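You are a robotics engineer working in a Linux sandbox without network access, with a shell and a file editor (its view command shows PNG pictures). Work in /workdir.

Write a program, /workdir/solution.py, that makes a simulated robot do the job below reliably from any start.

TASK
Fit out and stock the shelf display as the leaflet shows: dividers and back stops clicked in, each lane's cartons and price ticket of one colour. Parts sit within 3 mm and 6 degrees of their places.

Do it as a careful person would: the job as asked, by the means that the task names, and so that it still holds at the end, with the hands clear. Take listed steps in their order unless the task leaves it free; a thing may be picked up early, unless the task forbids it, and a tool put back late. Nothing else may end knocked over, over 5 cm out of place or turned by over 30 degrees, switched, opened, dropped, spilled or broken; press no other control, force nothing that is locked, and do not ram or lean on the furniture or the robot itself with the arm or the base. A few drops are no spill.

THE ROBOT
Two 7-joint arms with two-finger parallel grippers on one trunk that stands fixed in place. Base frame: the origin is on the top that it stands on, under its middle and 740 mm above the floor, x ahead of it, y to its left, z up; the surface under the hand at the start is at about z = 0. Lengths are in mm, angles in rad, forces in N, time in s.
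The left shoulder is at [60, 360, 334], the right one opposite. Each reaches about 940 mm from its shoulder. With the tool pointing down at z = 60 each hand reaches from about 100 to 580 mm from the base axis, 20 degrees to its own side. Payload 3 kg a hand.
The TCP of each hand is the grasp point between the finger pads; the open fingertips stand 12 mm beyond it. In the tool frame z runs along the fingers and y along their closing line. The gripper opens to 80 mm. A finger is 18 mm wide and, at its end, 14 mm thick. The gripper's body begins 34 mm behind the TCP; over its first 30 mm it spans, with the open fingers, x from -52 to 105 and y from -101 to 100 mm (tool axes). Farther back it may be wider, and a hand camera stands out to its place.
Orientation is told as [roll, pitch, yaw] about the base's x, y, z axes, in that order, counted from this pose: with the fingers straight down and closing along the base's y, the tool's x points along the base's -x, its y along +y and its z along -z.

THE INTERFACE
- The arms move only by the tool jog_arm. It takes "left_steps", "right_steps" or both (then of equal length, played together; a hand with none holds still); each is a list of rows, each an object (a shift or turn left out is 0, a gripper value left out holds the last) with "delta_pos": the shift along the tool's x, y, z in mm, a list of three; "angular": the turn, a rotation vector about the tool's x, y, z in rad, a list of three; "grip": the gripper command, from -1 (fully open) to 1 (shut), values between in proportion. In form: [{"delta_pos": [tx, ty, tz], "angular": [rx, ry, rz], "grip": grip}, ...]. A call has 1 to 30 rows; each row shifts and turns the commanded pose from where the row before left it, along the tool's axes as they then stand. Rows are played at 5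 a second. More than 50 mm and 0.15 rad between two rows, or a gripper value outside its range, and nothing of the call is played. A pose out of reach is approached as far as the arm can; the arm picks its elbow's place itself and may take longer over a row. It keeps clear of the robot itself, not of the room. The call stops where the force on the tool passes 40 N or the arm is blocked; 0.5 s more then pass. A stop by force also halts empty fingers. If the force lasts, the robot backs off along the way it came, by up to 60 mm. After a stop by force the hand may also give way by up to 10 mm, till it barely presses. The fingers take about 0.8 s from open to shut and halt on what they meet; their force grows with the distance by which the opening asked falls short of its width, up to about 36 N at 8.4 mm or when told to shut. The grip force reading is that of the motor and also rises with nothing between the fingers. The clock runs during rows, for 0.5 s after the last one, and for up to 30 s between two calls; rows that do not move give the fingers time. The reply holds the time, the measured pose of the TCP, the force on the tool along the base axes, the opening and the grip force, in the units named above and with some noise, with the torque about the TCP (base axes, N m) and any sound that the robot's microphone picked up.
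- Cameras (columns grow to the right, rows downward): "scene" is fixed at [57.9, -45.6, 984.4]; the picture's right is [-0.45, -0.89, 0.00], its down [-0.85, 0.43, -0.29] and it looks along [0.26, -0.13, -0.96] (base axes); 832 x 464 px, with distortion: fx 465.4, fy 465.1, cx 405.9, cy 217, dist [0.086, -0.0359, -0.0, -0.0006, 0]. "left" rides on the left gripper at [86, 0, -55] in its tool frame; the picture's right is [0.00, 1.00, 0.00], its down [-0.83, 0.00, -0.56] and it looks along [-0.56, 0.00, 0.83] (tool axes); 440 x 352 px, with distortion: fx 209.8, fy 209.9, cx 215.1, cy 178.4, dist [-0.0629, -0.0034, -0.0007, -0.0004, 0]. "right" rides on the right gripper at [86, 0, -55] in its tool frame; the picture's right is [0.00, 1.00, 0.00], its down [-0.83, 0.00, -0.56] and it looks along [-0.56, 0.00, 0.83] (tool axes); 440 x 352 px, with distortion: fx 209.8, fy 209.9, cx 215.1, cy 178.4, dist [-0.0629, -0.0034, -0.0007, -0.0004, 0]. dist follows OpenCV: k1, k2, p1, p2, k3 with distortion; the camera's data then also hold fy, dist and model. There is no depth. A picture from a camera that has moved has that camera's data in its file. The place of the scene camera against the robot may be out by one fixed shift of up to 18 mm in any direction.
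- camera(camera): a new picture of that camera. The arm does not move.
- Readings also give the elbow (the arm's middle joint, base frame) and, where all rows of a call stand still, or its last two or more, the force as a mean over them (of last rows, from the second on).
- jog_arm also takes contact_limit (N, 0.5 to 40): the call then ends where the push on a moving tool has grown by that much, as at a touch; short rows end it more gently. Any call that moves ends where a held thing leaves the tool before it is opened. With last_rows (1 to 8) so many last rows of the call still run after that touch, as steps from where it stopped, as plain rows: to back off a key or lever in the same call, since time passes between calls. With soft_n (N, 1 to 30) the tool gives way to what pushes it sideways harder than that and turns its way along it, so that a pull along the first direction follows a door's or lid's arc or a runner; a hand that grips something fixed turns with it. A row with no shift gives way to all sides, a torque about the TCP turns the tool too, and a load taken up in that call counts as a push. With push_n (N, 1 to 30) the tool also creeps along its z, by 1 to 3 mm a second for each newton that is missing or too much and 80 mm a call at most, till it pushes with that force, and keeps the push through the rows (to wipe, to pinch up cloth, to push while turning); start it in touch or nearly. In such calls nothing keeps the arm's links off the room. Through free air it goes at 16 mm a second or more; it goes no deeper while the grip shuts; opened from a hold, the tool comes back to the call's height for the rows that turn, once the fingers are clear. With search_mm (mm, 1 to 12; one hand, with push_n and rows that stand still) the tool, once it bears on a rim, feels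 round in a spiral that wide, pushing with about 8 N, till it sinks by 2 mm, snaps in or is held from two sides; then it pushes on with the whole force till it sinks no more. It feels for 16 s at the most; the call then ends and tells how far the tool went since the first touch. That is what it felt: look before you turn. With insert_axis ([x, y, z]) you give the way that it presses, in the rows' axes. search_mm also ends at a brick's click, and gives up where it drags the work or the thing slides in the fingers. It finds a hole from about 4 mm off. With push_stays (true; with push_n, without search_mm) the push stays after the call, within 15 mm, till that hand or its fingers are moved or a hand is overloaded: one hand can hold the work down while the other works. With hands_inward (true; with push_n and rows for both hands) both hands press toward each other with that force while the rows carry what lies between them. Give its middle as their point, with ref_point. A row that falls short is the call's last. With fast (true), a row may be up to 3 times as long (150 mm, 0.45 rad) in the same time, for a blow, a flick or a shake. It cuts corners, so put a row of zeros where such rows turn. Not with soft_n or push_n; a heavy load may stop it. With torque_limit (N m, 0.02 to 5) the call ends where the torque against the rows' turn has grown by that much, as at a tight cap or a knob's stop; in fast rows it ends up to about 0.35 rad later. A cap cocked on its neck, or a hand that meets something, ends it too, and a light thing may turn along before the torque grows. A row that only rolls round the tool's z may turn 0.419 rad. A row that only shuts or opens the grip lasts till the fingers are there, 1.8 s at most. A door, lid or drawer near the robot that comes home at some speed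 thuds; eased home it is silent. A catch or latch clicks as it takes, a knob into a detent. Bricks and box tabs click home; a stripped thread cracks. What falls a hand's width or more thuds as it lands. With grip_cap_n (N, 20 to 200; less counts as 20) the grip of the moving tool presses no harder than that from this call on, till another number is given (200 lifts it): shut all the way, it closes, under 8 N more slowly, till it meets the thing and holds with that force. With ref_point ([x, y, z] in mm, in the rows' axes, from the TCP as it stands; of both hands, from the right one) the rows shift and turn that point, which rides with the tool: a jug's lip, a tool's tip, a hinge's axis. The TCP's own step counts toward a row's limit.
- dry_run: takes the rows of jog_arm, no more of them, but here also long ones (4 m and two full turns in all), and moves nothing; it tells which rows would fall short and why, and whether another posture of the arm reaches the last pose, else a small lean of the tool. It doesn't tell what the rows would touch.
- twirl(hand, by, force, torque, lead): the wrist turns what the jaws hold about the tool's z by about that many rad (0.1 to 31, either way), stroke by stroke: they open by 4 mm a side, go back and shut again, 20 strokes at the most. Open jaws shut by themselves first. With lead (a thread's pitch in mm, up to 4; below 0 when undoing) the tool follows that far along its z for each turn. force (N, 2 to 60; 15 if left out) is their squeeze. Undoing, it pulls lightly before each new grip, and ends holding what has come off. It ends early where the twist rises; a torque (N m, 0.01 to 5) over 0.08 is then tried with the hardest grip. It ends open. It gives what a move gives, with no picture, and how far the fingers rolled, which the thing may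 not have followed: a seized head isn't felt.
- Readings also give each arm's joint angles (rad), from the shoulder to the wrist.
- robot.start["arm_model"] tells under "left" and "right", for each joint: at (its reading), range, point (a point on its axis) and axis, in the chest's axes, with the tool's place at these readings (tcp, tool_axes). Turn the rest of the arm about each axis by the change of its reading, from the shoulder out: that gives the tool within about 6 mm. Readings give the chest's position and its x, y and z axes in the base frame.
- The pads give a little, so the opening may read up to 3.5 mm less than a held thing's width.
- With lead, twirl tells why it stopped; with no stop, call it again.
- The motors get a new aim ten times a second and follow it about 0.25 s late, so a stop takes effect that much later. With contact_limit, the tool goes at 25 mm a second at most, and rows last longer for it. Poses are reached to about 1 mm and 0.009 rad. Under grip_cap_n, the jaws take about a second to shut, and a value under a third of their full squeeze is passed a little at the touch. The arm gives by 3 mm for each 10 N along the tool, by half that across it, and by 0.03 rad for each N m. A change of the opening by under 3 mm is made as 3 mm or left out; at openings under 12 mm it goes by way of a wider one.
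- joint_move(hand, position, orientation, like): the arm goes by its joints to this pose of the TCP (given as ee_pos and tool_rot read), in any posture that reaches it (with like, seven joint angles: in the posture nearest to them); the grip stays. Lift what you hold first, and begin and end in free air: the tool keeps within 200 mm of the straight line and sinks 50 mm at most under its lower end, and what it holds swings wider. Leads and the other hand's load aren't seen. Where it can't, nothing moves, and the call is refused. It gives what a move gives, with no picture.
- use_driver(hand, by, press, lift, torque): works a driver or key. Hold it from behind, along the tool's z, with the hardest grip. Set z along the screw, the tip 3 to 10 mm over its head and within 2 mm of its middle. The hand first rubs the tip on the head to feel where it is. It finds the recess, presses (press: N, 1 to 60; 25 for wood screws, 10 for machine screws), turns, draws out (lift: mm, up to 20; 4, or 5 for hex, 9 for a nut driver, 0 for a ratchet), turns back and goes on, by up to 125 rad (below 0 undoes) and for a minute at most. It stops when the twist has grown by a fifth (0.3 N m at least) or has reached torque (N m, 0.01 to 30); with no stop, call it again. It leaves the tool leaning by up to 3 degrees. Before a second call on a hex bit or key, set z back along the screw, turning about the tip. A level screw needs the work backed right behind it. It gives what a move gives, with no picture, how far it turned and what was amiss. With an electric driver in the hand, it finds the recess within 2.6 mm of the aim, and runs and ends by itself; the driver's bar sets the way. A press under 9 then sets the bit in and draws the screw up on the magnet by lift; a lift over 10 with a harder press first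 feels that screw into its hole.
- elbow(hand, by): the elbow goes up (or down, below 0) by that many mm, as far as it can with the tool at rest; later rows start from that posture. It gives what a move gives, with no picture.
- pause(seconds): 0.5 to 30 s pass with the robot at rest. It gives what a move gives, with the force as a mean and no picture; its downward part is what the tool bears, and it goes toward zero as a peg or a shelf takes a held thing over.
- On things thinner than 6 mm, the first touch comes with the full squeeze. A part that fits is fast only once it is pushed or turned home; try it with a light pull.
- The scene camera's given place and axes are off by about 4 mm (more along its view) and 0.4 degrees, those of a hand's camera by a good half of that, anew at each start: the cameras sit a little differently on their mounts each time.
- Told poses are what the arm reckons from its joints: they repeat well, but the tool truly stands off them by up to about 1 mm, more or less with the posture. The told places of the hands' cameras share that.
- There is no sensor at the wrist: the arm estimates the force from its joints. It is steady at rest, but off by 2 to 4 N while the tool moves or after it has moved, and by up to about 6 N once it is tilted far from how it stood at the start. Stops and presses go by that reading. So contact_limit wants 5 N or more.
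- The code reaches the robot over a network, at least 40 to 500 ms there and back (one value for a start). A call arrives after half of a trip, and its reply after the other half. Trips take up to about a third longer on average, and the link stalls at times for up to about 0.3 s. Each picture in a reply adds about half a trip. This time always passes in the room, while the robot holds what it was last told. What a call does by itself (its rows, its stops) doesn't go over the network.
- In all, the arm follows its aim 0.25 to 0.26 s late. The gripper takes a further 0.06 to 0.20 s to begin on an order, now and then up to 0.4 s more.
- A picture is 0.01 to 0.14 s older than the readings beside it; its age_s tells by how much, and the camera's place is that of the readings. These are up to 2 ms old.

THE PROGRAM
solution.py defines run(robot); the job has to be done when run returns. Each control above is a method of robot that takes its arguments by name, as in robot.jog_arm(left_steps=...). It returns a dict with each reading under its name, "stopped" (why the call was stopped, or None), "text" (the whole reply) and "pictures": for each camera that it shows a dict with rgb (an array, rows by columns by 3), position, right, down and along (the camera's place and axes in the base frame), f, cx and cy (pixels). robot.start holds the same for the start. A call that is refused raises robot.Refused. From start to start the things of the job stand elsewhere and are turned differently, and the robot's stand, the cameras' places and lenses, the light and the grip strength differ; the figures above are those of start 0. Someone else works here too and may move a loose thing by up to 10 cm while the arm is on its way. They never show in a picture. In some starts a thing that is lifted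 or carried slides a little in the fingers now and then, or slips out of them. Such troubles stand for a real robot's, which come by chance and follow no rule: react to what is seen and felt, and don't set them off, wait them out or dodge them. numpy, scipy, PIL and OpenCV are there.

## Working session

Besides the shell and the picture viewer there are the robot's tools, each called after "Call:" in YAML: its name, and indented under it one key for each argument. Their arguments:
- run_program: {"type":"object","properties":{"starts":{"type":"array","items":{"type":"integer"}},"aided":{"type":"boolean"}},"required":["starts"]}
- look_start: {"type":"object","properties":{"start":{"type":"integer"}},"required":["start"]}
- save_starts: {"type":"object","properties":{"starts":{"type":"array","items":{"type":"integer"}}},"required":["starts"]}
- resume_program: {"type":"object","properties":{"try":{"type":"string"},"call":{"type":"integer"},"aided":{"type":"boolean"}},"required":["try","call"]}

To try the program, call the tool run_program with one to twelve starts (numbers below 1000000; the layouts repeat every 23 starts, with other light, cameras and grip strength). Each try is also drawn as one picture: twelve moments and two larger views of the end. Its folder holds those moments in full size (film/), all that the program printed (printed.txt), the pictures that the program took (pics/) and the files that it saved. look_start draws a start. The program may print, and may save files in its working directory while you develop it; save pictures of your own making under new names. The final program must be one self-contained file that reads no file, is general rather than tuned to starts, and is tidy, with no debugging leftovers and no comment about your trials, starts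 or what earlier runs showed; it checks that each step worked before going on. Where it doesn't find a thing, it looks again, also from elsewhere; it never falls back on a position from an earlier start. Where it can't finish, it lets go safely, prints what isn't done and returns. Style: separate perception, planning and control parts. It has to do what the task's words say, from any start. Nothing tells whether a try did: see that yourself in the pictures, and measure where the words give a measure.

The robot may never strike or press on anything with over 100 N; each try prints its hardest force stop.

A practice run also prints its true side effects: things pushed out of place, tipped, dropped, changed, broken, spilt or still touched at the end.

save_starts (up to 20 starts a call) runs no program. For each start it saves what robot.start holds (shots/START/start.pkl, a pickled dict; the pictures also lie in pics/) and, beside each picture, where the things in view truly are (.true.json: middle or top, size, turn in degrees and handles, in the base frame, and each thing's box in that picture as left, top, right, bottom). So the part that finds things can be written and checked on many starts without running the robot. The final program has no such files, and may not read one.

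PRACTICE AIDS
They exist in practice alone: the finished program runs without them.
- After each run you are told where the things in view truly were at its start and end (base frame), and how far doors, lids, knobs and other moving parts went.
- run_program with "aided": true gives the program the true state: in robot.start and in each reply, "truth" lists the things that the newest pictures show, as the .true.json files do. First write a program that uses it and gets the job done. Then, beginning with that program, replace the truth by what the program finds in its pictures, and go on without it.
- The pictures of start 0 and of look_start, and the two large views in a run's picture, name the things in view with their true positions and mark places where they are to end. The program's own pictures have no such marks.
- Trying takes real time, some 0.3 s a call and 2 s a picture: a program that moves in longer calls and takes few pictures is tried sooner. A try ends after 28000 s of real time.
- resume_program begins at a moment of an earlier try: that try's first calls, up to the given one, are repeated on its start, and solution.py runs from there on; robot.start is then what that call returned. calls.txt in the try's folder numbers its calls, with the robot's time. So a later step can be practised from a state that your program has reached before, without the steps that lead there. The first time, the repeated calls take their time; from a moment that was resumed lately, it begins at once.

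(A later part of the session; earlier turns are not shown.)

View /tmp/v.png

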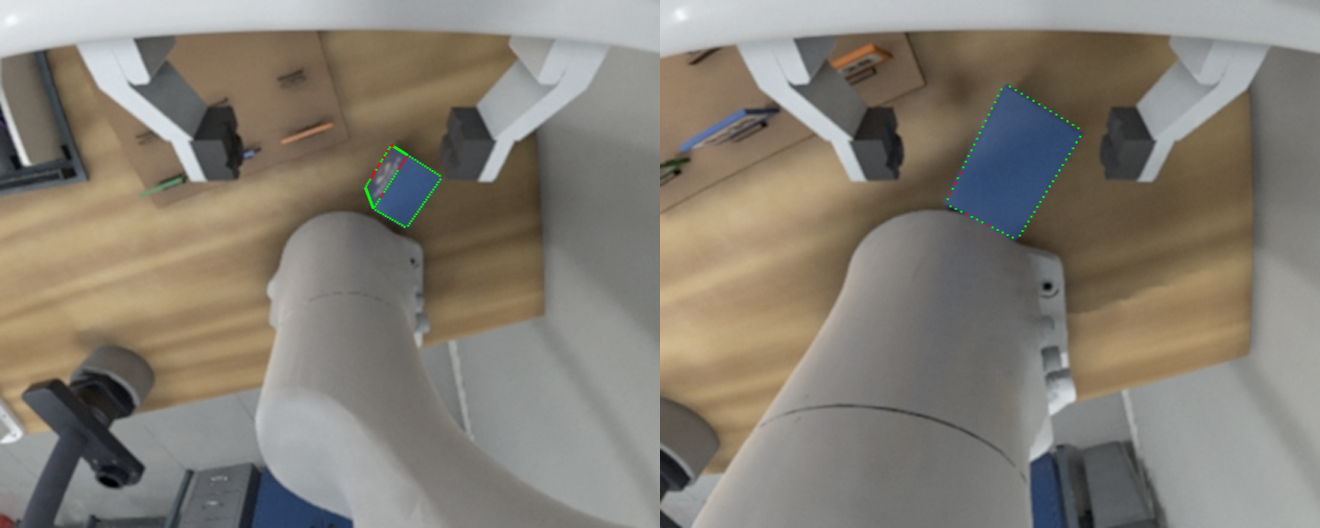

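```bash
cd /workdir; grep -A16 -E "take (left|right) c[0-9.]+ w34 o(68.3|70.3|74.5|6[0-9].[0-9]|5[0-9].[0-9])" runs/*/trace.txt | grep -E "take|shut|SETBACK|held" | sed -E 's/runs.//; s/.trace.txt//; s/ +/ /g' | cut -c1-150; cat src/g_routes.py
```

```text
025_start12: take right c1.7 w34 o70.3 tip[-7. -5. 58.] lean60 n2 h140 q[-0. -0.4 -0.4 2.8 -0.2 1.8 0. ]
025_start12- 696 1490.1 shut 40.0 18.5 [ 2.8 -0.9 -1.8] 
025_start12- 698 1494.1 jog [ 166.7 -446. 90. ] [-1.5 -0.1 -2. ] row 4 (right hand): the held thing left the tool; the commanded pose is now the measu
025_start12- 699 1498.1 SETBACK the blue carton slipped out of the fingers
025_start19: take right c2.7 w34 o70.3 tip[-7. -5. 58.] lean50 n2 h140 q[-1. -0.6 0.3 2.9 -0.2 1.6 -0.4]
025_start19- 566 1011.9 shut 35.6 20.6 [-2. -1. 2.6] 
025_start19- 574 1024.6 held [-0. -0. -0. 0. 0. -0.] [0.01, 0.01, 0.0, 0.01] | true [15.7 9.4 -0.2] dyaw -13 tilt 0/0
025_start19- 574 1024.6 SETBACK something has moved
025_start6: take right c2.7 w34 o74.5 tip[ 0. 0. 56.] lean60 n3 h140 q[-0.5 -0.4 -0.2 2.8 -0.5 1.6 0.1]
025_start6- 468 921.8 shut 58.1 18.5 [ 1.4 -1.5 2.2] 
025_start6- 476 935.6 held [-0.1 0. 0.2 -0.2 -0.1 0.1] [0.78, 0.8, 0.7, 0.26] | true [-0.9 -0.6 0.5] dyaw -0 tilt 0/0
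025_start6- 478 942.6 held [ 0. 0.1 0.1 -0. 0. 0. ] [0.76, 0.79, 0.65, 0.21] | true [-0.5 -0.4 0.9] dyaw 1 tilt 0/0
025_start6- take left c1.6 w50 o64.0 tip[ 0. 0. 54.] lean0 n2 h140 q[ 1.1 -0.4 0.2 2.7 0.1 0.8 1.2]
028_start4: take left c2.7 w34 o74.5 tip[-4. 7. 58.] lean15 n3 h140 q[ 1. 1.1 0.6 0.8 -0.4 1.3 0.6]
028_start4-1247 2453.5 shut 59.2 17.3 [0.4 1.4 0.7] 
028_start4-1254 2466.3 held [-0.7 0.4 -0.1 -0.3 -0.3 0.1] [0.64, 0.65, 0.52, 0.45] | true [0.5 0.1 0.2] dyaw -0 tilt 1/1
028_start4-1257 2475.1 held [-0.2 0.1 0.2 -0.2 -0.2 0. ] [0.64, 0.63, 0.48, 0.41] | true [-0.2 0.3 0.9] dyaw 0 tilt 0/0
028_start4- take left c0.9 w50 o64.0 tip[ 0. 0. 73.] lean0 n2 h140 q[ 0.8 -0.2 0.5 2.5 0.1 0.8 -3.2]
032_start15: take left c0.8 w34 o74.5 tip[ 4. 7. 58.] lean15 n2 h140 q[ 1. 1. 0.4 0.9 -0.6 1.2 -2.3]
032_start15-1000 1940.8 shut 59.2 18.4 [-0.7 -1.1 -0.2] 
032_start15-1007 1952.0 held [ 0.4 0.1 1.5 0. -0.4 -0. ] [0.44, 0.48, 0.39, 0.27] | true [-0.1 2.6 -1. ] dyaw -1 tilt 0/1
032_start15-1010 1959.9 held [-0.3 0. 0.2 0.1 0. -0.1] [0.43, 0.44, 0.44, 0.36] | true [-0.1 1.9 -1. ] dyaw -0 tilt 0/1
032_start15- take right c0.3 w50 o64.0 tip[ 0. 9. 75.] lean8 n2 h140 q[ 0.3 -0.3 0.1 2.6 0.1 1. 0.4]
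032_start19: take right c1.6 w34 o68.3 tip[ 0. -0. 58.] lean60 n2 h140 q[-0.8 -0.4 0. 2.9 -0.3 1.7 -0.2]
032_start19- 691 1358.7 shut 33.1 17.4 [-3.3 -1.4 -0.9] 
032_start19- 699 1372.5 held [-0.1 0.1 -0.1 -0. -0. 0. ] [0.03, 0.04, 0.05, 0.02] | true [ -0.3 -10.7 0.5] dyaw 1 tilt 0/0
032_start19- 699 1372.5 SETBACK something has moved
038_start29: take right c3.2 w34 o74.5 tip[-4. 7. 50.] lean60 n3 h140 q[-0.8 -0.4 0.1 2.8 -0.4 1.5 0. ]
038_start29- 607 1347.9 shut 58.5 17.9 [0.8 1.3 1.5] 
038_start29- 615 1362.8 held [ 0.1 0. 0.5 -0.2 -0.1 0.1] [0.72, 0.74, 0.34, 0.17] | true [ 0.1 -0.6 0. ] dyaw -0 tilt 0/0
038_start29- 618 1372.4 held [-0.1 0. 0. -0.1 0. 0.1] [0.75, 0.75, 0.3, 0.09] | true [ 0.6 -0.2 0.1] dyaw -0 tilt 0/0
038_start29- take left c1.6 w50 o64.0 tip[ 0. -9. 75.] lean0 n2 h140 q[ 0.7 -0.5 0.6 2.7 0.4 0.9 -1.6]
039_start35: take right c2.7 w34 o68.3 tip[ 0. -0. 50.] lean60 n3 h140 q[-0.3 -0.3 -0. 2.7 0. 1.7 0. ]
039_start35- 588 1088.2 shut 29.5 0.3 [ 1.9 -1.8 -0.8] stopped in row 1 (right hand): the held thing left the tool; the commanded pose is now the meas
039_start35- 589 1090.0 SETBACK the fingers missed the blue carton


# =============================================================================
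# PLANNING: from where a part is to its place, by way of regrasps if need be
# =============================================================================

USUAL_COST = 1.3  # of an access
REGRASP_COST = 4.0
MISHAP_COST = 2.0
UNSTEADY_COST = 7.0  # of standing a thin part on its edge
STAND_OFF = 70.0  # how far a hand stands back from the other before and after a handover


@dataclass
class Handover:
    """Where a part is passed on in the air, with the postures of the giving hand and of the one that stands off."""
    where: np.ndarray
    giver: np.ndarray
    taker: np.ndarray
    cost: float


@dataclass
class Carry:
    """A part's way from one station to another: in one grasp, from hand to hand, or as the handle of a sliding board."""
    cost: float
    source: Station
    take: Access
    target: Station
    leave: Access
    handover: Handover = None
    slide: list = None


@dataclass
class Hold:
    """A part in a hand: its pose in the tool's frame, the grasp in which it was taken, and where it is to go."""
    part: Part
    hand: str
    pose: np.ndarray
    grasp: Grasp
    target: Station
    tries: int = 0
    misses: int = 0

    def has_slid(self):
        return apart(inverse(self.pose), self.grasp.tool)[0] > 3.0

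    def boxes(self):
        return self.part.kind.boxes.at(self.pose)

    def true_grasp(self):
        return replace(self.grasp, tool=inverse(self.pose))


def cheapest(trials, limit=np.inf):
    """Each trial yields rising costs and at last its plan; the cheapest goes on, and those far on are favoured."""
    queue = [(0.0, 0, k, trial) for k, trial in enumerate(trials)]
    while queue:
        _, stage, k, trial = heapq.heappop(queue)
        found = next(trial, np.inf)
        if not isinstance(found, float):
            return found
        if found < limit:
            heapq.heappush(queue, (found - 0.25 * stage, stage + 1, k, trial))
    return None


def accesses(cost, ends):
    """A trial of the accesses (station, hand, grasp, taking), quick checks first; returns the cost and the accesses."""
    costs, found = [USUAL_COST] * len(ends), []
    yield cost + sum(costs)
    for k, (station, hand, grasp, taking) in enumerate(ends):
        costs[k] = float(station.least_cost(hand, grasp, taking))
        yield cost + sum(costs)
    for k, (station, hand, grasp, _) in enumerate(ends):
        found.append(station.access(hand, grasp))
        costs[k] = float(found[-1].cost) if found[-1] else np.inf
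        yield cost + sum(costs)
    return cost + sum(costs), found


def mishap_cost(part, hand, grasp):
    """What has gone wrong with a part counts against that hand, and most against grasps like the one that it used."""
    return float(sum(MISHAP_COST * count * (0.3 + 0.7 * (apart(grasp.tool, used.tool)[1] < 0.3))
                     for (side, used), count in part.mishaps.items() if side == hand and count))


def direct_trial(source, target, hand, grasp, backward):
    order = -1 if backward else 1
    ends = [(source, hand, grasp, True), (target, hand, grasp, False)]
    cost = grasp.cost + target.cost + mishap_cost(source.part, hand, grasp)
    cost, found = yield from accesses(cost, ends[::order])
    take, leave = found[::order]
    yield Carry(cost, source, take, target, leave)


def backed(tool, distance):
    return tool @ pose(-distance * Z)


@functools.cache
def handover_room(given, taken):
    """The least gap between two hands that pass a part on in these grasps."""
    giver, taker = (hand_boxes(grasp.width + 14) for grasp in (given, taken))
    return min(min(giver.at(given.tool).gap(taker.at(backed(taken.tool, back))),
                   giver.at(backed(given.tool, back)).gap(taker.at(taken.tool))) for back in (0, 15, 35, STAND_OFF))


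def find_handover(place, kind, hand, given, taken):
    """A handover from `hand` to the other, low over the bench, with both tools slanting down toward the part."""
    obstacles = place.room(TALLEST_PART)
    ahead, toward = given.tool[:3, 2], taken.tool[:3, 2]
    across = unit(ahead - toward) * (1 if hand == "right" else -1)
    up = -unit(ahead + toward)
    level = np.array([np.cross(across, up), across, up])
    hands = Boxes.joined(hand_boxes(grasp.width + 14).at(grasp.tool) for grasp in (given, taken)) + kind.boxes
    found = []
    for (x, y), yaw, tilt in itertools.product(((400, 0), (400, -120), (330, -50)), (0, 0.5, -0.5), (0, 0.4, -0.4)):
        where = pose((x, y, 0), rot_z(yaw) @ rot_y(tilt) @ level)
        where = shifted(where, (TALLEST_PART + HEADROOM + 10 - hands.at(where).corners()[..., 2].min()) * Z)
        giving, taking = where @ given.tool, where @ taken.tool
        if hands.at(where).gap(obstacles) < 25:
            continue
        givers, first = Space(hand, obstacles, PARKED).rated_postures([backed(giving, STAND_OFF), giving], margin=15)
        if len(givers):
            takers, second = Space(other_hand(hand), obstacles, givers[0]).rated_postures(
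                spaced([taking, backed(taking, STAND_OFF)], 35), near_work=True, margin=15)
            if len(takers):
                found.append(Handover(where, givers[0], takers[0], first[0] + second[0]))
                if found[-1].cost < 2:
                    break
    return min(found, key=lambda handover: handover.cost, default=None)


def passed_trial(place, source, target, hand, given, taken):
    ends = [(source, hand, given, True), (target, other_hand(hand), taken, False)]
    cost = REGRASP_COST + given.cost + taken.cost + target.cost + mishap_cost(source.part, hand, given)
    cost, (take, leave) = yield from accesses(cost + 1.0, ends)
    handover = handover_room(given, taken) > 6 and find_handover(place, source.part.kind, hand, given, taken)
    if handover:
        yield cost + handover.cost / 2 - 1.0
        yield Carry(cost + handover.cost / 2 - 1.0, source, take, target, leave, handover)


def best_carry(place, source, targets, limit=np.inf, backward=False, more=()):
    """The cheapest carry to any of the targets. A part that lies may go from hand to hand, which sets it upright."""
    grasps = [grasp for grasp in (*GRASPS[source.part.kind], *more) if (source.where @ grasp.tool)[2, 2] < -0.45]
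    trials = [direct_trial(source, target, hand, grasp, backward) for target in targets for grasp in grasps
              for hand in HANDS]
    if not is_upright(source.where):
        upright = [grasp for grasp in GRASPS[source.part.kind] if grasp.firm and grasp.cost < 1.2]
        trials += [passed_trial(place, source, target, hand, given, taken) for target in targets for given in grasps
                   for taken in upright if is_upright(target.where) and given.tool[:3, 2] @ taken.tool[:3, 2] < 0.3
                   for hand in HANDS]
    return cheapest(trials, limit)


def best_access(station, taking, limit=np.inf, more=()):
    def trial(hand, grasp):
        _, (access,) = yield from accesses(grasp.cost, [(station, hand, grasp, taking)])
        yield access

    return cheapest((trial(hand, grasp) for grasp in (*GRASPS[station.part.kind], *more) for hand in HANDS), limit)


def is_vacant(place, part, where):
    """Whether no other loose part stands where this one would."""
    others = Boxes.joined(other.boxes() for other in place.parts if other is not part and not other.seat)
    return part.kind.boxes.at(where).gap(others) > 0


def seat_stations(place, part, seat):
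    return [Station(place, part, place.base @ seat.pose @ like, 0.3 * k, seat, part.kind.rim)
            for k, like in enumerate(part.kind.likenesses) if is_vacant(place, part, place.base @ seat.pose)]


def bench_spots(place, part, count, away=()):
    """Free spots on the bench with the most room round them, preferring those that both hands reach."""
    spots = grid_of(np.arange(160, place.ahead - 110, 15.0), np.arange(place.right + 120, place.left(), 15.0), [8.0])
    around = place.room()[1:] + place.things([part], fine=False) + FOOT_ROOM
    room = around.distance(spots).min(-1) - part.kind.size[:2].max() / 2
    reach = np.array([np.linalg.norm((spots - SHOULDER[hand])[:, :2], axis=1) for hand in HANDS])
    awkward = (np.maximum(reach - 680, 0) + np.maximum(290 - reach, 0)).clip(0, 150).sum(0)
    merit = np.where(room > 20, np.minimum(room, 70) - 0.3 * awkward, -np.inf)
    for point in away:
        merit[np.linalg.norm((spots - point)[:, :2], axis=1) < 170] = -np.inf
    found = []
    while len(found) < count and merit.max(initial=-np.inf) > -np.inf:
        found.append(spots[merit.argmax(), :2])
        merit[np.linalg.norm(spots[:, :2] - found[-1], axis=1) < 100] = -np.inf
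    return found


def bench_stations(place, part, rest, count, away=(), cost=0.0):
    """Spots on the bench for a part that is tilted as in the pose `rest`."""
    rest = shifted(rest, -np.append(apply(rest, part.kind.middle)[:2], part.kind.boxes.at(rest).corners()[..., 2].min()))
    return [Station(place, part, flat_pose(*spot, yaw) @ rest, cost) for spot in bench_spots(place, part, count, away)
            for yaw in np.arange(0, 2 * np.pi / (len(part.kind.likenesses) if is_upright(rest) else 1), np.pi / 4)]


def clip_stations(place, part):
    """The holders' free clips that a part fits into."""
    poses = [where @ stand @ like for board, where in place.boards.items() for held, stand in board.stands
             if held.size[:2].min() == part.kind.size[:2].min() for like in part.kind.likenesses]
    return [Station(place, part, where, 1.0, rim=CLIP_HEIGHT) for where in poses if is_vacant(place, part, where)]


def resting_stations(place, part):
    """Where a part can wait between two carries."""
    kind = part.kind
    lying = [] if is_upright(part.pose) else bench_stations(place, part, kind.rest_of(part.pose), 4)
    if kind in (CARTON, STOP):
        return lying + bench_stations(place, part, np.eye(4), 4)
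    slots = [Station(place, part, place.base @ seat.pose @ like, rim=TICKET.rim) for seat in place.open_seats(SEATS)
             if kind in (FENCE, TICKET) and seat.kind is TICKET for like in kind.likenesses]
    on_edge = [] if kind is HEADER else bench_stations(place, part, np.eye(4), 2, cost=UNSTEADY_COST)
    return lying + [station for station in clip_stations(place, part) + slots + on_edge
                    if is_vacant(place, part, station.where)
                    and (part not in place.parts or misplacement(kind, station.where, part.pose)[0] > 10)]


def waypoints(place, part, targets, limit=np.inf):
    """Ever more resting stations from which a part gets on to the targets: in one carry, then in two."""
    waiting, ends = resting_stations(place, part), list(targets)
    for _ in range(2):
        onward = [(rest, best_carry(place, rest, ends, limit - rest.cost - REGRASP_COST - 2, backward=True))
                  for rest in waiting]
        waiting = [rest for rest, carry in onward if not carry]
        for rest, carry in onward:
            if carry:
                rest.cost += REGRASP_COST + carry.cost
                ends.append(rest)
        yield ends[len(targets):]


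def route(place, part, seat, limit=np.inf):
    """The first carry of a part's cheapest way to its seat, with the cost of the whole way; None if there is none."""
    source, targets = Station(place, part, part.pose), seat_stations(place, part, seat)
    best = best_carry(place, source, targets, limit)
    limit = best.cost if best else limit
    more = [] if best or is_upright(part.pose) else source.rough_grasps()
    if limit > REGRASP_COST + 5 and best_access(source, True, more=more) and any(best_access(end, False) for end in targets):
        for rests in waypoints(place, part, targets, limit):
            best = best_carry(place, source, rests, limit) or more and best_carry(place, source, rests, limit, more=more) or best
            if best:
                break
    return best
```

```bash
cd /workdir; cat > /tmp/a.py <<'E'
exec(open('dev/load.py').read())
R=Run((39,35)); W=R.place(576); p=[q for q in W.parts if q.name=='blue carton' and not q.seat][0]
S=Station(W,p,p.pose)
print('right',W.right)
for sk in range(-90,91,10):
    row=[]
    for lean in (-60,-52,-45,-37,-30,-15,0,15,30,37,45,52,60):
        best=None;why='-'
        for z in (50,58,66):
          for depth in (-10,0,5):
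            for g in pinches(CARTON,Y,34,[z*Z+depth*np.sign(lean)*np.cross(Z,Y)],[lean],0,skew=np.radians(sk)+1e-6,firm=False):
                if not S.fits(g,True): continue
                why=max(why,'f')
                for h in HANDS:
                    if np.isfinite(S.least_cost(h,g,True)):
                        why=max(why,'p')
                        a=S.access(h,g)
                        if a and (best is None or a.cost<best[0]): best=(a.cost,h[0],depth)
        row.append(f'{best[1]}{best[0]:.1f}' if best else f'{why:>4}')
    print(f'{sk:4d}',' '.join(row))
E
time python3 /tmp/a.py; cat src/e_workplace.py | sed -n 1,205p
```

```text
right -592.0
 -90    -    -    -    -    -    -    -    -    -    -    -    -    -
 -80    -    -    -    -    -    -    -    -    -    -    -    -    -
 -70    -    -    -    -    -    -    -    -    -    -    -    -    -
 -60    -    -    -    -    -    -    -    -    -    -    -    -    -
 -50    -    -    -    -    -    -    -    -    -    -    -    -    -
 -40    -    -    -    -    -    -    -    -    -    -    -    -    -
 -30    -    -    -    -    -    -    -    -    -    -    -    -    -
 -20    -    -    -    -    -    -    -    -    -    -    -    -    -
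 -10    -    -    -    -    -    -    -    -    -    -    -    -    -
   0    -    -    -    -    -    -    -    -    -    -    -    -    -
  10    -    -    -    -    -    -    -    -    -    -    -    -    -
  20    -    -    -    f    f    -    -    -    -    -    -    -    -
  30 r2.6 r2.9 r4.2    p    f    -    -    -    -    -    -    -    -
  40 r1.3 r2.0 r3.8    f    f    -    -    -    -    -    -    -    -
  50    -    -    -    -    -    -    -    -    -    -    -    -    -
  60    -    -    -    -    -    -    -    -    -    -    -    -    -
  70    -    -    -    -    -    -    -    -    -    -    -    -    -
  80    -    -    -    -    -    -    -    -    -    -    -    -    -
  90    -    -    -    -    -    -    -    -    -    -    -    -    -


# =============================================================================
# PERCEPTION: what is known of the workplace
# =============================================================================

BENCH_FRONT, BENCH_MIDDLE = -85.0, (350.0, -300.0, 0.0)
TALLEST = 270.0  # nothing on the bench stands higher than this
TALLEST_PART = 140.0
TALLEST_LOOSE = 90.0


@dataclass(eq=False)
class Part:
    kind: Kind
    colour: str
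    pose: np.ndarray
    seat: Seat = None
    mishaps: Counter = field(default_factory=Counter)  # for each hand and grasp
    moves: int = 0

    @property
    def edges(self):
        return self.kind.edges[self.colour]

    @property
    def name(self):
        return self.kind.name if len(self.kind.colours) == 1 else f"{self.colour} {self.kind.name}"

    def boxes(self):
        return self.kind.boxes.at(self.pose)

    def middle(self):
        return apply(self.pose, self.kind.middle)

    def is_loose(self):
        """Whether it is neither in its seat nor in a clip."""
        return not self.seat and (self.kind in (CARTON, STOP) or not is_upright(self.pose))


class Workplace:
    """The bench and the things on it, as the pictures have shown them."""

    def __init__(self):
        self.ahead = self.right = 0.0
        self.leaflet = self.lanes = None
        self.boards, self.homes = {}, {}  # their poses now, and before the robot slid them
        self.parts, self.lost = [], []
        self.out_of_reach = []  # hands, and the spots that they have failed to get to

    @property
    def base(self):
        return self.boards[BASE]

    def left(self):
        """Where the kit ends to the left; other people's things may stand beyond."""
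        return max(board.plate.at(where).corners()[..., 1].max() for board, where in self.boards.items()) + 25

    def room(self, height=0.0):
        """Walls, leaflet and the bench, filled to a height; what is not known is taken to be full."""
        known = not self.missing()
        left = self.left() if known else -2500
        boxes = Boxes.spanning((BENCH_FRONT, 1500, -2500, 2500, -100, height if known else TALLEST_PART),
                               (self.ahead, 1500, -2500, 2500, 0, 2000), (-1000, 1500, -2500, self.right, 0, 2000),
                               (170, 400, left, 2500, 0, 75), (400, 1500, left, 2500, 0, TALLEST))
        return boxes + LEAFLET_BOXES.at(self.leaflet) if known else boxes

    def things(self, without=(), fine=True):
        """The boards and the parts."""
        boards = [(BASE_BULK if board is BASE and not fine else board.boxes).at(where)
                  for board, where in self.boards.items() if board not in without]
        return Boxes.joined(boards + [part.boxes() for part in self.parts if part not in without])

    def candidates(self, seat):
        return [part for part in self.parts
                if part.kind is seat.kind and part.colour == seat.colour(self.lanes) and not part.seat]

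    def open_seats(self, seats):
        return [seat for seat in seats if all(part.seat is not seat for part in self.parts)]

    def board_under(self, point):
        return next((board for board, where in self.boards.items()
                     if board.plate.at(where).distance((point[0], point[1], 1.0))[0] <= 0), None)

    def riders(self, board):
        return [part for part in self.parts if self.board_under(part.middle()) is board]

    def fixtures(self, board):
        """The parts that sit fast on a board: clicked into the base, or upright in a holder's clips."""
        if board is BASE:
            return [part for part in self.parts if part.seat and part.kind.clicks]
        return [part for part in self.riders(board) if part.kind not in (STOP, CARTON) and is_upright(part.pose)]

    def model(self, board):
        """The edges and boxes of a board with its fixtures."""
        fixed = [(part, inverse(self.boards[board]) @ part.pose) for part in self.fixtures(board)]
        return (Edges.joined([BASE_EDGES] * (board is BASE) + [part.edges.at(where) for part, where in fixed]),
                Boxes.joined([board.boxes] + [part.kind.boxes.at(where) for part, where in fixed]))

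    def move(self, board, where):
        """Notes a new pose of a board, and of the parts that ride on it."""
        where = flat_pose(*where[:2, 3], yaw_of(where))
        for part in self.riders(board):
            part.pose = where @ inverse(self.boards[board]) @ part.pose
        self.boards[board] = where

    def lose(self, part):
        part.seat = None
        self.parts = [other for other in self.parts if other is not part]
        self.lost.append(part)

    def note(self, part, where, seat=None):
        part.pose, part.seat = where, seat
        self.parts = [other for other in self.parts if other is not part] + [part]
        self.lost = [other for other in self.lost if other is not part]

    def without(self, parts):
        other = copy.copy(self)
        other.parts = [part for part in self.parts if part not in parts]
        return other

    def after_move(self, board, where):
        other = copy.copy(self)
        other.parts, other.boards = [copy.copy(part) for part in self.parts], dict(self.boards)
        other.move(board, where)
        return other

    def floor_at(self, point):
        """The height of what a thing would lie on there, or None beyond the kit's part of the bench."""
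        if not (BENCH_FRONT < point[0] < self.ahead and self.right < point[1] < 640):
            return None
        board = self.board_under(point)
        return board.height if board else 0.0

    def holder_height(self, point):
        """The same for a thing that stands on a holder, wherever that may be."""
        return None if self.floor_at(point) is None else BOARD

    def settled(self, kind, where):
        """The nearest pose in which a part rests squarely on what is under it."""
        rest, middle = kind.rest_of(where), apply(where, kind.middle)
        square = flat_pose(0, 0, yaw_of(where @ inverse(rest)), self.floor_at(middle) or 0.0) @ rest
        return shifted(square, (middle - apply(square, kind.middle)) * (1, 1, 0))

    def is_open_ground(self, points):
        """For each point, whether a part of the kit could be at that spot."""
        x, y = points[..., 0], points[..., 1]
        return ((BENCH_FRONT < x) & (x < self.ahead) & (self.right < y) & (y < self.left() + 100)
                & (LEAFLET_BOXES.at(self.leaflet).distance(points * (1, 1, 0) + 30 * Z).min(-1) > 5))

    def solid(self, without=()):
        """The bench, the leaflet, the boards' plates and the parts."""
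        plates = Boxes.joined(board.plate.at(where) for board, where in self.boards.items())
        return self.room()[:1] + LEAFLET_BOXES.at(self.leaflet) + plates + self.things([*without, *self.boards])

    def could_rest(self, part, where):
        """Whether a part at this pose would neither be sunk in something nor float."""
        boxes, solid = part.kind.boxes.at(where), self.solid([part])
        return boxes.gap(solid) > -4.5 and boxes.gap(solid + self.things([part])) < 4.5

    def sockets(self, kind):
        """The poses of the empty seats and clips for a kind of part."""
        poses = ([self.base @ seat.pose for seat in SEATS if seat.kind is kind]
                 + [where @ stand for board, where in self.boards.items() for other, stand in board.stands if other is kind])
        return [where for where in poses
                if all(misplacement(kind, where, part.pose)[0] > 15 for part in self.parts if part.kind is kind)]

    def note_walls(self, views):
        """The walls stand where the bench is seen to end, and beyond wherever the arms have been."""
        arms = np.vstack([sphere_places(hand, views[0].joints[hand]) for hand in HANDS])
        radius = np.tile(SPHERES[:, 3], 2)
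        ahead, right = bench_ends(views)
        self.ahead, self.right = max(ahead, (arms[:, 0] + radius).max()), min(right, (arms[:, 1] - radius).min())

    def read_survey(self, views):
        """Finds the kit as it was laid out; loose parts that are not found count as lost."""
        self.leaflet, self.lanes = find_leaflet(views)
        headers = find_loose(views, HEADER, "yellow", HEADER.rests[:1], self.holder_height, Boxes())[:2]
        racks = [where @ like @ inverse(RACK.stands[-1][1]) for _, where in headers for like in HEADER.likenesses]
        stops = find_loose(views, STOP, "purple", STOP.rests[:1], self.holder_height, Boxes())[:3]
        trays = [where @ inverse(stand) for _, where in stops for stand in TRAY_STOPS]
        poses = {BASE: find_base(views), RACK: find_holder(holder_model(RACK), racks, views),
                 TRAY: find_holder(holder_model(TRAY), trays, views)}
        self.boards = {board: where for board, where in poses.items() if where is not None}
        self.homes = dict(self.boards)
        self.parts = [Part(kind, kind.colours[0], where @ stand)
                      for board, where in self.boards.items() for kind, stand in board.stands]
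        tickets = [part for part in self.parts if part.kind is TICKET]
        for ticket, colour in zip(tickets, ticket_colours(views, [part.pose for part in tickets], self.things(tickets))):
            ticket.colour = colour
        self.lost = []
        for kind, colour, count in [(STOP, "purple", 3)] + [(CARTON, colour, 2) for colour in LANE_COLOURS]:
            found = find_loose(views, kind, colour, kind.rests, self.floor_at, self.things())
            found = [Part(kind, colour, where) for score, where in found[:count] if score > 0.12]
            self.parts += found
            self.lost += [Part(kind, colour, pose(BENCH_MIDDLE)) for _ in range(count - len(found))]

    def missing(self):
        """What has not been found and cannot be done without."""
        return ["leaflet"] * (self.leaflet is None) + [board.name for board in (BASE, RACK, TRAY) if board not in self.boards]

    def marks(self):
        """Things that stand flat and sharp enough to calibrate the cameras on."""
        return ([(BASE_EDGES[::2] if board is BASE else holder_model(board)[0], where) for board, where in self.boards.items()]
                + [(part.edges, part.pose) for part in self.parts if part.kind is CARTON and part.pose[2, 2] > 0.999])
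real	0m12.841s
user	0m12.890s
sys	0m0.133s
```

```bash
cd /workdir; cat src/h_rig.py; cat dev/hook.py; cat dev/build.sh; cat dev/drop.py
```

```text
# =============================================================================
# CONTROL: the robot's calls
# =============================================================================

class Setback(Exception):
    """A step did not work out; the job goes on from what it knows, after a new look at `point` if that is given."""

    def __init__(self, what, point=None):
        super().__init__(what)
        self.point = point


class Rig:
    """The robot's controls in terms of poses, with its latest readings."""

    def __init__(self, robot):
        self.robot, self.reply = robot, robot.start
        self.aim = {hand: self.tool(hand) for hand in HANDS}
        self.told_mount = {hand: inverse(self.tool(hand)) @ View(robot.start["pictures"][hand]).camera
                           for hand in HANDS}
        self.mount = dict(self.told_mount)
        self.snaps = 0
        self.is_cramped = False  # whether the last jog ended at the limits of the arm itself

    def _call(self, control, **arguments):
        reply = getattr(self.robot, control)(**arguments)
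        self.snaps += sum(line.startswith("heard") and "snap" in line for line in reply.get("text", "").splitlines())
        return reply

    def joints(self, hand):
        return np.array(self.reply[hand + "_joint angles"], float)

    def tool(self, hand):
        turn = Rotation.from_euler("xyz", self.reply[hand + "_tool_rot"]).as_matrix() @ TOOL_DOWN
        return pose(self.reply[hand + "_ee_pos"], turn)

    def opening(self, hand):
        return float(self.reply[hand + "_finger_gap"])

    def force(self, hand):
        return np.array(self.reply[hand + "_force"], float)

    def view(self, hand, picture):
        view = View(picture, hand, self.opening(hand), {side: self.joints(side) for side in HANDS})
        view.tool = view.camera @ inverse(self.told_mount[hand])
        view.mount_at(self.mount[hand])
        return view

    def look(self, hand):
        return self.view(hand, self._call("camera", camera=hand)["pictures"][hand])

    def hop(self, hand, joints):
        """A short move by the joints; tells whether the robot took it on."""
        tool = tool_pose(hand, joints)
        angles = Rotation.from_matrix(tool[:3, :3] @ TOOL_DOWN).as_euler("xyz")
        try:
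            self.reply = self._call("joint_move", hand=hand, position=tool[:3, 3].tolist(),
                                    orientation=angles.tolist(), like=joints.tolist())
        except self.robot.Refused:
            return False
        self.aim[hand] = self.tool(hand) if self.reply["stopped"] else tool
        if self.reply["stopped"]:
            raise Setback(f"the {hand} arm was {self.reply['stopped']}", self.aim[hand][:3, 3])
        return True

    def jog(self, hand, *tools, step=10.0, rest=0, **limits):
        """Moves the tool along straight lines by `step` mm a row, and tells whether it got there."""
        chain = spaced([self.aim[hand], *tools], step)
        chain += chain[-1:] * rest
        for first in range(0, len(chain) - 1, 30):
            some = chain[first:first + 31]
            self.reply = self._call("jog_arm", **{hand + "_steps": rows_along(some)}, **limits)
            here, stopped = self.tool(hand), self.reply["stopped"] or ""
            lag = 0 if stopped or "push_n" in limits else apart(here, some[-1])[0]
            self.is_cramped = ("robot's body" in stopped or lag > 8 and "contact_limit" in limits
                               or lag > 2 and any("out of reach" in key for key in self.reply))
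            if "row's line" in stopped:
                self.aim[hand] = min(spaced(some, 0.2), key=lambda tool: apart(tool, here)[0])
            else:
                self.aim[hand] = here if stopped or self.is_cramped or "push_n" in limits else some[-1]
            if stopped or self.is_cramped:
                return False
        return True

    def press(self, hand, force, *tools, **feeling):
        """Pushes straight down, on the spot or along a way; tells whether feeling round has found a hole."""
        down = (-self.aim[hand][2, :3]).tolist()
        self.jog(hand, *tools, step=3, rest=0 if tools else 10, push_n=force, insert_axis=down, **feeling)
        return "held from two sides" in (self.reply["stopped"] or "")

    def corrected(self, hand, tool):
        """What to aim at to reach a tool pose, given by how much the arm now lags behind its aim."""
        aim, here = self.aim[hand], self.tool(hand)
        return pose(tool[:3, 3] + aim[:3, 3] - here[:3, 3], aim[:3, :3] @ here[:3, :3].T @ tool[:3, :3])

    def set_fingers(self, hand, opening, **limits):
        command = float(np.clip(1 - 2 * opening / FULL_OPENING, -1, 1))
        self.reply = self._call("jog_arm", **{hand + "_steps": [{"grip": command}]}, **limits)


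def rows_along(tools):
    changes = [inverse(a) @ b for a, b in zip(tools, tools[1:])]
    return [{"delta_pos": change[:3, 3].tolist(), "angular": rotvec_of(change[:3, :3]).tolist()} for change in changes]


import pickle as _pk, time as _tm, traceback as _tb
np.set_printoptions(precision=1,suppress=True,linewidth=170)
class _Rec:
    def __init__(s,r):
        s._r=r; s.start=r.start; s.Refused=r.Refused; s.last=r.start; s.shots=[]; s.n=0; s.log=[]; s.truth=r.start.get('truth')
        if not all(h in (r.start.get('pictures') or {}) for h in HANDS):
            s.start=s.last=dict(r.pause(seconds=0.5)); s.start['pictures']={h:r.camera(camera=h)['pictures'][h] for h in HANDS}; s.n=3
        for h in HANDS: s._keep(h,s.start)
    def _keep(s,c,r):
        d=dict(r['pictures'][c]); d['rgb']=cv2.imencode('.png',d['rgb'])[1]; d.update(cam=c,truth=r.get('truth'),call=s.n,tag=TAG[0],read={k:v for k,v in s.last.items() if k not in('pictures','truth')}); s.shots.append(d)
    def __getattr__(s,k):
        f=getattr(s._r,k)
        def g(**a):
            try: r=f(**a)
            except s.Refused as e: print('refused',s.n,k,str(e)[:200],np.round(a.get('like',0),2)); raise
            s.n+=1
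            if k=='camera': s._keep(a['camera'],r); s.truth=r.get('truth')
            elif k!='dry_run': s.last=r; s.log.append((s.n,k,a,{k:v for k,v in r.items() if k not in('pictures','truth')}))
            return r
        return g
TAG=['']
_run=run
def run(robot):
    rec=_Rec(robot); t0=_tm.time(); c0=_tm.process_time()
    try: _run(rec)
    except _Cap: _print('CAPPED')
    except Exception: _print(_tb.format_exc()[-700:])
    finally:
        _pk.dump(rec.shots,open('shots.pkl','wb')); _pk.dump(rec.log,open('log.pkl','wb')); _print('real %.0f cpu %.0f sim %.0f calls %d setbacks %d open %d mem %d'%(_tm.time()-t0,_tm.process_time()-c0,rec.last['t'],rec.n,len(_SB),len(_LEFT),__import__('resource').getrusage(0).ru_maxrss//1024))
#!/bin/bash
# build.sh [extra.py ...]  -> development build with tracing
cd /workdir; cat src/*.py dev/trace.py "$@" dev/hook.py > solution.py; python3 -m py_compile solution.py && echo built

# ---- development: lets parts fall on purpose, to practise the recovery ----
_DR=dict(rng=None,mode=None,done=set()); _CAP[0]=45
_ODDS={'carton':.35,'back stop':.3,'divider':.15,'fence':.25,'ticket':.25}
def _slip(arms):
    rig=arms.rig; hand=arms.hold.hand; _DR['mode']=None
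    note('DROP',arms.hold.part.name,_P(rig.tool(hand)@arms.hold.pose))
    rig.set_fingers(hand,rig.opening(hand)+8); rig.set_fingers(hand,0)
def _plan_drop(s):
    if _DR['rng'] is None: _DR['rng']=np.random.default_rng(int(_J[0].rig.robot.start['pictures']['left']['rgb'].sum())+_SEED)
    r=_DR['rng']; p=s.arms.hold.part; _DR['mode']=None
    if p not in _DR['done'] and r.random()<_ODDS.get(p.kind.name,0):
        u=r.random(); _DR['mode']=['up',r.uniform(.1,1)] if u<.6 else ['hop',r.integers(1,4)]
    _DR['done'].add(p)
_SEED=0
_wrap(Handler,'_lift',before=_plan_drop)
def _drop_up(s,*a):
    m=_DR['mode']; h=s.arms.hold
    if m and m[0]=='up' and h and h.hand in s.way_down:
        aim=s.rig.aim[h.hand]; ch=spaced([aim]+[t for t in s.way_down[h.hand][::-1] if t[2,3]>aim[2,3]+2],5)
        s.rig.jog(h.hand,*ch[1:max(int(m[1]*len(ch)),2)]); _slip(s.arms)
_wrap(Handler,'withdraw',before=_drop_up)
def _drop_hop(s,m_,r,hand,*a):
    m=_DR['mode']
    if m and m[0]=='hop' and s.hold and s.hold.hand==hand:
        m[1]-=1
        if m[1]<=0: _slip(s)
_wrap(Arms,'_hop',after=_drop_hop)
```

```bash
cd /workdir; W=190 dev/tx.sh 39 31 672 720 " base \| rack \| tray \|locate5\|locate3" | uniq -c -f2 | cut -c5- | head -50
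```

```text
  1  676 1348.2 PRINT refused 676 joint_move it found no way there; nothing moved [0 0.5 1.5 2.4 -1.3 0.4 1.1]
  1  677 1349.6 PRINT refused 677 joint_move it found no way there; nothing moved [0 0.5 1.5 2.4 -1.3 0.4 1.1]
  1  678 1350.7 PRINT refused 678 joint_move it found no way there; nothing moved [0 0.5 1.5 2.4 -1.3 0.4 1.1]
  1  687 1366.2 shut 33.3 19.5 [0.2 0.4 2.7] 
  1  690 1372.7 SETBACK the left arm finds no free way
  1  690 1372.7 RELEAVE [445 -27 0 45 0.] left c1.1 w34 o48.0 tip[0 0 62.] lean30 n2 h140 q[0.6 0.2 -0 2.1 0.6 1 -2.1]
  1  690 1372.7 SETBACK the left arm finds no free way
  1  690 1372.7 RELEAVE [445 -27 0 45 0.] left c1.1 w34 o48.0 tip[0 0 62.] lean30 n2 h140 q[0.6 0.2 -0 2.1 0.6 1 -2.1]
  1  690 1372.7 SETBACK the left arm finds no free way
  1  690 1372.7 RELEAVE [445 -27 0 45 0.] left c1.1 w34 o48.0 tip[0 0 62.] lean30 n2 h140 q[0.6 0.2 -0 2.1 0.6 1 -2.1]
  1  690 1372.7 SETBACK the left arm finds no free way
  1  690 1372.7 RELEAVE [160 -192 0 0 0.] left c1.2 w34 o48.0 tip[0 0 62.] lean30 n2 h140 q[0.5 0.3 0.7 2 0.3 1.1 -2.]
  1  690 1372.7 SETBACK the left arm finds no free way
  1  690 1372.7 RELEAVE [160 -192 0 0 0.] left c1.2 w34 o48.0 tip[0 0 62.] lean30 n2 h140 q[0.5 0.3 0.7 2 0.3 1.1 -2.]
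  1  690 1372.7 SETBACK the left arm finds no free way
  1  690 1372.7 RELEAVE [160 -192 0 0 0.] left c1.2 w34 o48.0 tip[0 0 62.] lean30 n2 h140 q[0.5 0.3 0.7 2 0.3 1.1 -2.]
  1  690 1372.7 SETBACK the left arm finds no free way
  1  690 1372.7 RELEAVE [475.7 -27 12.5 -0 30.] left c0.4 w34 o48.0 tip[0 0 62.] lean0 n2 h140 q[0.9 0.1 -0.1 2.2 0 0.9 -2.4]
  1  690 1372.7 SETBACK the left arm finds no free way
  1  690 1372.7 RELEAVE [475.7 -27 12.5 -0 30.] left c0.4 w34 o48.0 tip[0 0 62.] lean0 n2 h140 q[0.9 0.1 -0.1 2.2 0 0.9 -2.4]
  1  690 1372.7 SETBACK the left arm finds no free way
  1  690 1372.7 RELEAVE [475.7 -27 12.5 -0 30.] left c0.4 w34 o48.0 tip[0 0 62.] lean0 n2 h140 q[0.9 0.1 -0.1 2.2 0 0.9 -2.4]
  1  690 1372.7 SETBACK the left arm finds no free way
  1  693 1392.8 SETBACK the orange carton had to be let go
  1  695 1398.0 LOOK AGAIN [83 -202 126.] ['orange carton']
  1  704 1412.7 SETBACK the right arm finds no free way
  1  710 1424.3 UPDATE 3 [83 -202 126.]
  1  710 1424.3 review blue carton* [309.1 -146.5] [4 0.2 7.6 5.9 -0.9 1.] m0.59 n204 t0.9 v3 | true [2.5 2.1 -7.3] dyaw -1 tilt 0/6
  1  710 1424.3 CHANGED blue carton [309.6 -150.4 14.6 -85.3 5.9] unseated | true [2.5 2.1 -7.3] dyaw -1 tilt 0/6
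  1  710 1424.3 CHANGED orange carton [81.8 -200.3 0 -80.4 0.] | true [0.2 -0.7 0.] dyaw -1 tilt 0/0
  1  710 1424.3 LOOK AGAIN [353 -210 0.] []
  1  718 1454.0 UPDATE 3 [353 -210 0.]
  1  718 1454.0 review back stop* [382.5 -141.7] [-0.2 -0.6 0 0 0 0.7] m0.40 n268 t0.9 v3 
  1  718 1454.0 review back stop* [391.3 -273.4] [0 -0.4 0 0 0 -0.7] m0.42 n265 t0.9 v3 
  1  718 1454.0 review blue carton [309.7 -150.6] [-1.6 4.8 -0.5 -0.1 -0.3 -3.1] m0.28 n339 t0.9 v3 | true [-2.3 0.1 -7.3] dyaw 2 tilt 0/6
  1  718 1454.0 CHANGED blue carton [309.2 -146.6 7 -86.2 0.] | true [-1.2 -1.4 0.] dyaw 0 tilt 0/0
  1  718 1454.0 CARRY blue ticket [169.8 -516.7 8 -85.8 0.] -> [260.8 -149.9 7 93.8 0.] seat cost 7.7
  1  take right c1.4 w48 o62.0 tip[0 -4 17.] lean50 n2 h140 q[-0.2 -0.4 -0.3 2.9 -0.5 1.5 -0.2]
  1  leave right c4.2 w48 o62.0 tip[0 -4 17.] lean50 n3 h140 q[1.1 -0.4 -0.1 2.9 -1.1 0.7 -1.4]
```

```bash
cd /workdir; W=190 dev/tx.sh 39 31 660 676 " base \| rack \| tray " | tail -n 8; python3 dev/calls.py 39 31 670 694 | cut -c1-120; cat > /tmp/a.py <<'E'
exec(open('dev/load.py').read())
R=Run((39,31)); L={n:(k,a,r) for n,k,a,r in log((39,31))}
for c in (690,1138):
    W=R.place(c-1); r=L[max(k for k in L if k<=c)][2]
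    q=np.array(r['left_joint angles']); qo=np.array(r['right_joint angles']); print(c,q,qo,r['left_ee_pos'],limit_margin(q))
    pl=sphere_places('left',q)
    for name,B in (('trunk',TRUNK),('room',W.room(100)),('things',W.things(fine=False))):
        d=B.distance(pl).min(-1)-SPHERES[:,3]; d[SPHERE_LINK<2]=999; print(name,d.min().round(1),SPHERE_LINK[d.argmin()])
    po=sphere_places('right',qo); d=np.linalg.norm(pl[:,None]-po,axis=-1)-SPHERES[:,3,None]-SPHERES[:,3]; print('other',d.min()-12,SPHERE_LINK[list(np.unravel_index(d.argmin(),d.shape))])
    S=Space('left',W.room(100),qo); print(S.clearance(q))
E
python3 /tmp/a.py;  W=190 dev/tx.sh 39 31 1110 1160 " base \| rack \| tray \|locate5\|locate3\| ins " | uniq -c -f2 | cut -c5- | head -30
```

```text
 661 1318.4 ins [0 0.3 2.2] [-0.9 1.7 -0.5] 
 662 1319.8 ins [0 0.1 -0.7] [-1.5 -1.1 0.5] row 4 (right hand): touch 
 667 1325.3 review green carton* [318.5 -278.1] [-0.1 0.9 0 0 0 0.1] m0.42 n123 t1.0 v1 | true [-0.6 -0.7 0.] dyaw -0 tilt 0/0
 669 1329.2 CARRY orange carton [80.1 -202.6 0 99.2 0.] -> [445 -27 0 45 0.] rest cost 12.7
 take left c2.5 w34 o48.0 tip[0 0 62.] lean30 n2 h140 q[0 0.5 1.5 2.4 -1.3 0.4 1.1]
 leave left c1.1 w34 o48.0 tip[0 0 62.] lean30 n2 h140 q[0.6 0.2 -0 2.1 0.6 1 -2.1]
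 676 1348.2 PRINT refused 676 joint_move it found no way there; nothing moved [0 0.5 1.5 2.4 -1.3 0.4 1.1]
670 jog l [381.5 359.9 769.8] [ 2. -1.  0.] 48.2   
671 joi r [ 439.  -324.6  490.3] [-3. -1. -2.] 63.8   
672 joi r [ 381.9 -360.3  769.6] [-4. -1.  0.] 63.8   
673 joi l [387.  320.6 655.3] [ 2. -0.  1.] 48.2   
674 joi l [382.6 317.8 529. ] [2. 0. 1.] 48.2   
675 joi l [450.8 145.3 386.6] [ 1.  1. -0.] 48.2   
676 joi l [334.5 -58.6 227.1] [ 3.  1. -0.] 48.2   
677 joi l [ 210.4 -141.4  202.6] [ 2. -0.  0.] 48.2   
678 joi l [ 143.5 -173.1  214.9] [5. 0. 2.] 48.2   
679 jog l [  81.4 -196.1  242.8] [4. 2. 2.] 48.2   
681 jog l [  81.  -195.1  104.1] [ 4. -1.  4.] 48.2   
683 jog l [  79.4 -197.2  105.1] [ 3. -1.  2.] 48.2   
684 jog l [  79.5 -196.8   93.7] [2. 0. 2.] 48.2   
685 jog l [  79.4 -198.5   83.6] [1. 2. 3.] 48.2   
686 jog l [  79.3 -196.9   72.8] [0. 0. 3.] 48.2   
687 jog l [  79.8 -196.7   72.5] [0. 0. 3.] 33.3   
688 jog l [  79.6 -195.7   84.3] [ 2. -1.  0.] 33.3   
689 jog l [  79.3 -196.7  104.1] [-0.  0. -1.] 33.3   
690 jog l [  82.  -195.7  242.4] [ 1. -0. -2.] 33.3   
691 jog l [  81.2 -195.3   93.8] [3. 0. 2.] 33.3   
692 jog l [  81.3 -195.2   74.2] [ 2. -1.  2.] 33.3   
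693 jog l [  81.4 -195.1   74. ] [ 2. -2.  2.] 39.2   
694 jog l [  81.9 -195.1   99.3] [ 2. -1. -2.] 39.2   
690 [ 0.05  0.29  1.4   2.41 -1.09  0.3   0.96] [ 0.  -0.9 -0.   2.   0.   1.2 -0. ] [82.0, -195.7, 242.4] 0.6280000000000001
trunk 48.8 5
room 127.0 7
things 148.1 7
other 14.821772518982442 [7 2]
[14.82]
1138 [ 0.01  0.37  1.46  2.4  -1.19  0.36  1.01] [ 0.  -0.9  0.   2.  -0.   1.2  0. ] [81.2, -194.7, 244.4] 0.6389999999999998
trunk 55.2 5
room 128.8 7
things 150.2 7
other 15.190288092190926 [7 2]
[15.19]
  1 1120 2658.9 UPDATE 3 [352 -211 0.]
  1 1120 2658.9 review back stop* [383.4 -142.4] [0.2 -0 0 0 0 -1.3] m0.38 n266 t0.9 v3 
  1 1120 2658.9 review back stop* [391.6 -274.1] [0.2 0.1 0 0 0 -0.8] m0.47 n270 t0.6 v3 
  1 1120 2658.9 review back stop* [387.5 -208.3] [0.1 -0.1 0 0 0 -0.2] m0.50 n254 t0.8 v3 
  1 1120 2658.9 review blue ticket* [261.6 -149.9] [-0.2 -1 0 0 0 3.4] m0.56 n152 t0.9 v3 | true [-1.6 -0.9 0.] dyaw -4 tilt 0/0
  1 1120 2658.9 review orange ticket [455 -28.1] [1.4 1.3 28.4 2.3 179 17.5] m0.38 n372 t-0.4 v3 | true [9.6 3.7 -15.2] dyaw -0 tilt 90/14
  1 1120 2658.9 CARRY orange carton [81.3 -200.9 0 -80.9 0.] -> [445 78 0 135 0.] rest cost 13.5
  1  take left c2.4 w34 o48.0 tip[0 0 62.] lean30 n2 h140 q[-0 0.4 1.5 2.4 -1.3 0.4 1.1]
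  1  leave left c1.2 w34 o48.0 tip[0 0 62.] lean30 n3 h140 q[0.6 0.4 0.1 1.7 -0.1 1.6 -3.2]
  1 1135 2715.8 shut 33.3 18.1 [3.2 -2.1 0.6] 
  1 1138 2722.4 SETBACK the left arm finds no free way
  1 1138 2722.4 RELEAVE [445 78 0 135 0.] left c1.2 w34 o48.0 tip[0 -0 62.] lean30 n3 h140 q[0.6 0.4 0.1 1.7 -0.1 1.6 -3.2]
  1 1138 2722.4 SETBACK the left arm finds no free way
  1 1138 2722.4 RELEAVE [445 78 0 135 0.] left c1.2 w34 o48.0 tip[0 -0 62.] lean30 n3 h140 q[0.6 0.4 0.1 1.7 -0.1 1.6 -3.2]
  1 1138 2722.4 SETBACK the left arm finds no free way
  1 1138 2722.4 RELEAVE [445 78 0 135 0.] left c1.2 w34 o48.0 tip[0 -0 62.] lean30 n3 h140 q[0.6 0.4 0.1 1.7 -0.1 1.6 -3.2]
  1 1138 2722.4 SETBACK the left arm finds no free way
  1 1138 2722.4 RELEAVE [445 78 0 90 0.] left c1.1 w34 o48.0 tip[0 -0 62.] lean30 n2 h140 q[-0.5 0.7 1.5 2.1 -0.9 1.7 -3.4]
  1 1146 2742.6 held [-0.4 0.1 -0.4 -0 0.1 0.1] [0.58, 0.51, 0.42, 0.59] | true [-0.1 0.5 -0.8] dyaw -0 tilt 0/0
  1 1149 2751.3 held [-0.2 0.1 0 0 -0 -0.] [0.71, 0.46, 0.48, 0.71] | true [0.1 0 -0.7] dyaw -0 tilt 0/0
  1 1154 2755.8 review orange carton [445 78.] [-0.2 -0.1 0 0 0 0.1] m0.74 n90 t1.0 v1 | true [0.9 0.2 0.] dyaw -0 tilt 0/0
  1 1156 2761.4 CARRY orange carton [445 78 0 90 0.] -> [400 -417 0 45 0.] rest cost 11.8
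  1  take right c1.0 w34 o48.0 tip[0 0 62.] lean0 n2 h140 q[0.6 0.2 0.3 2 -0.1 0.9 -0.7]
  1  leave right c1.5 w34 o48.0 tip[0 0 62.] lean0 n2 h140 q[-0 -0.5 -0.1 2.8 -0.1 0.8 -0.9]
```

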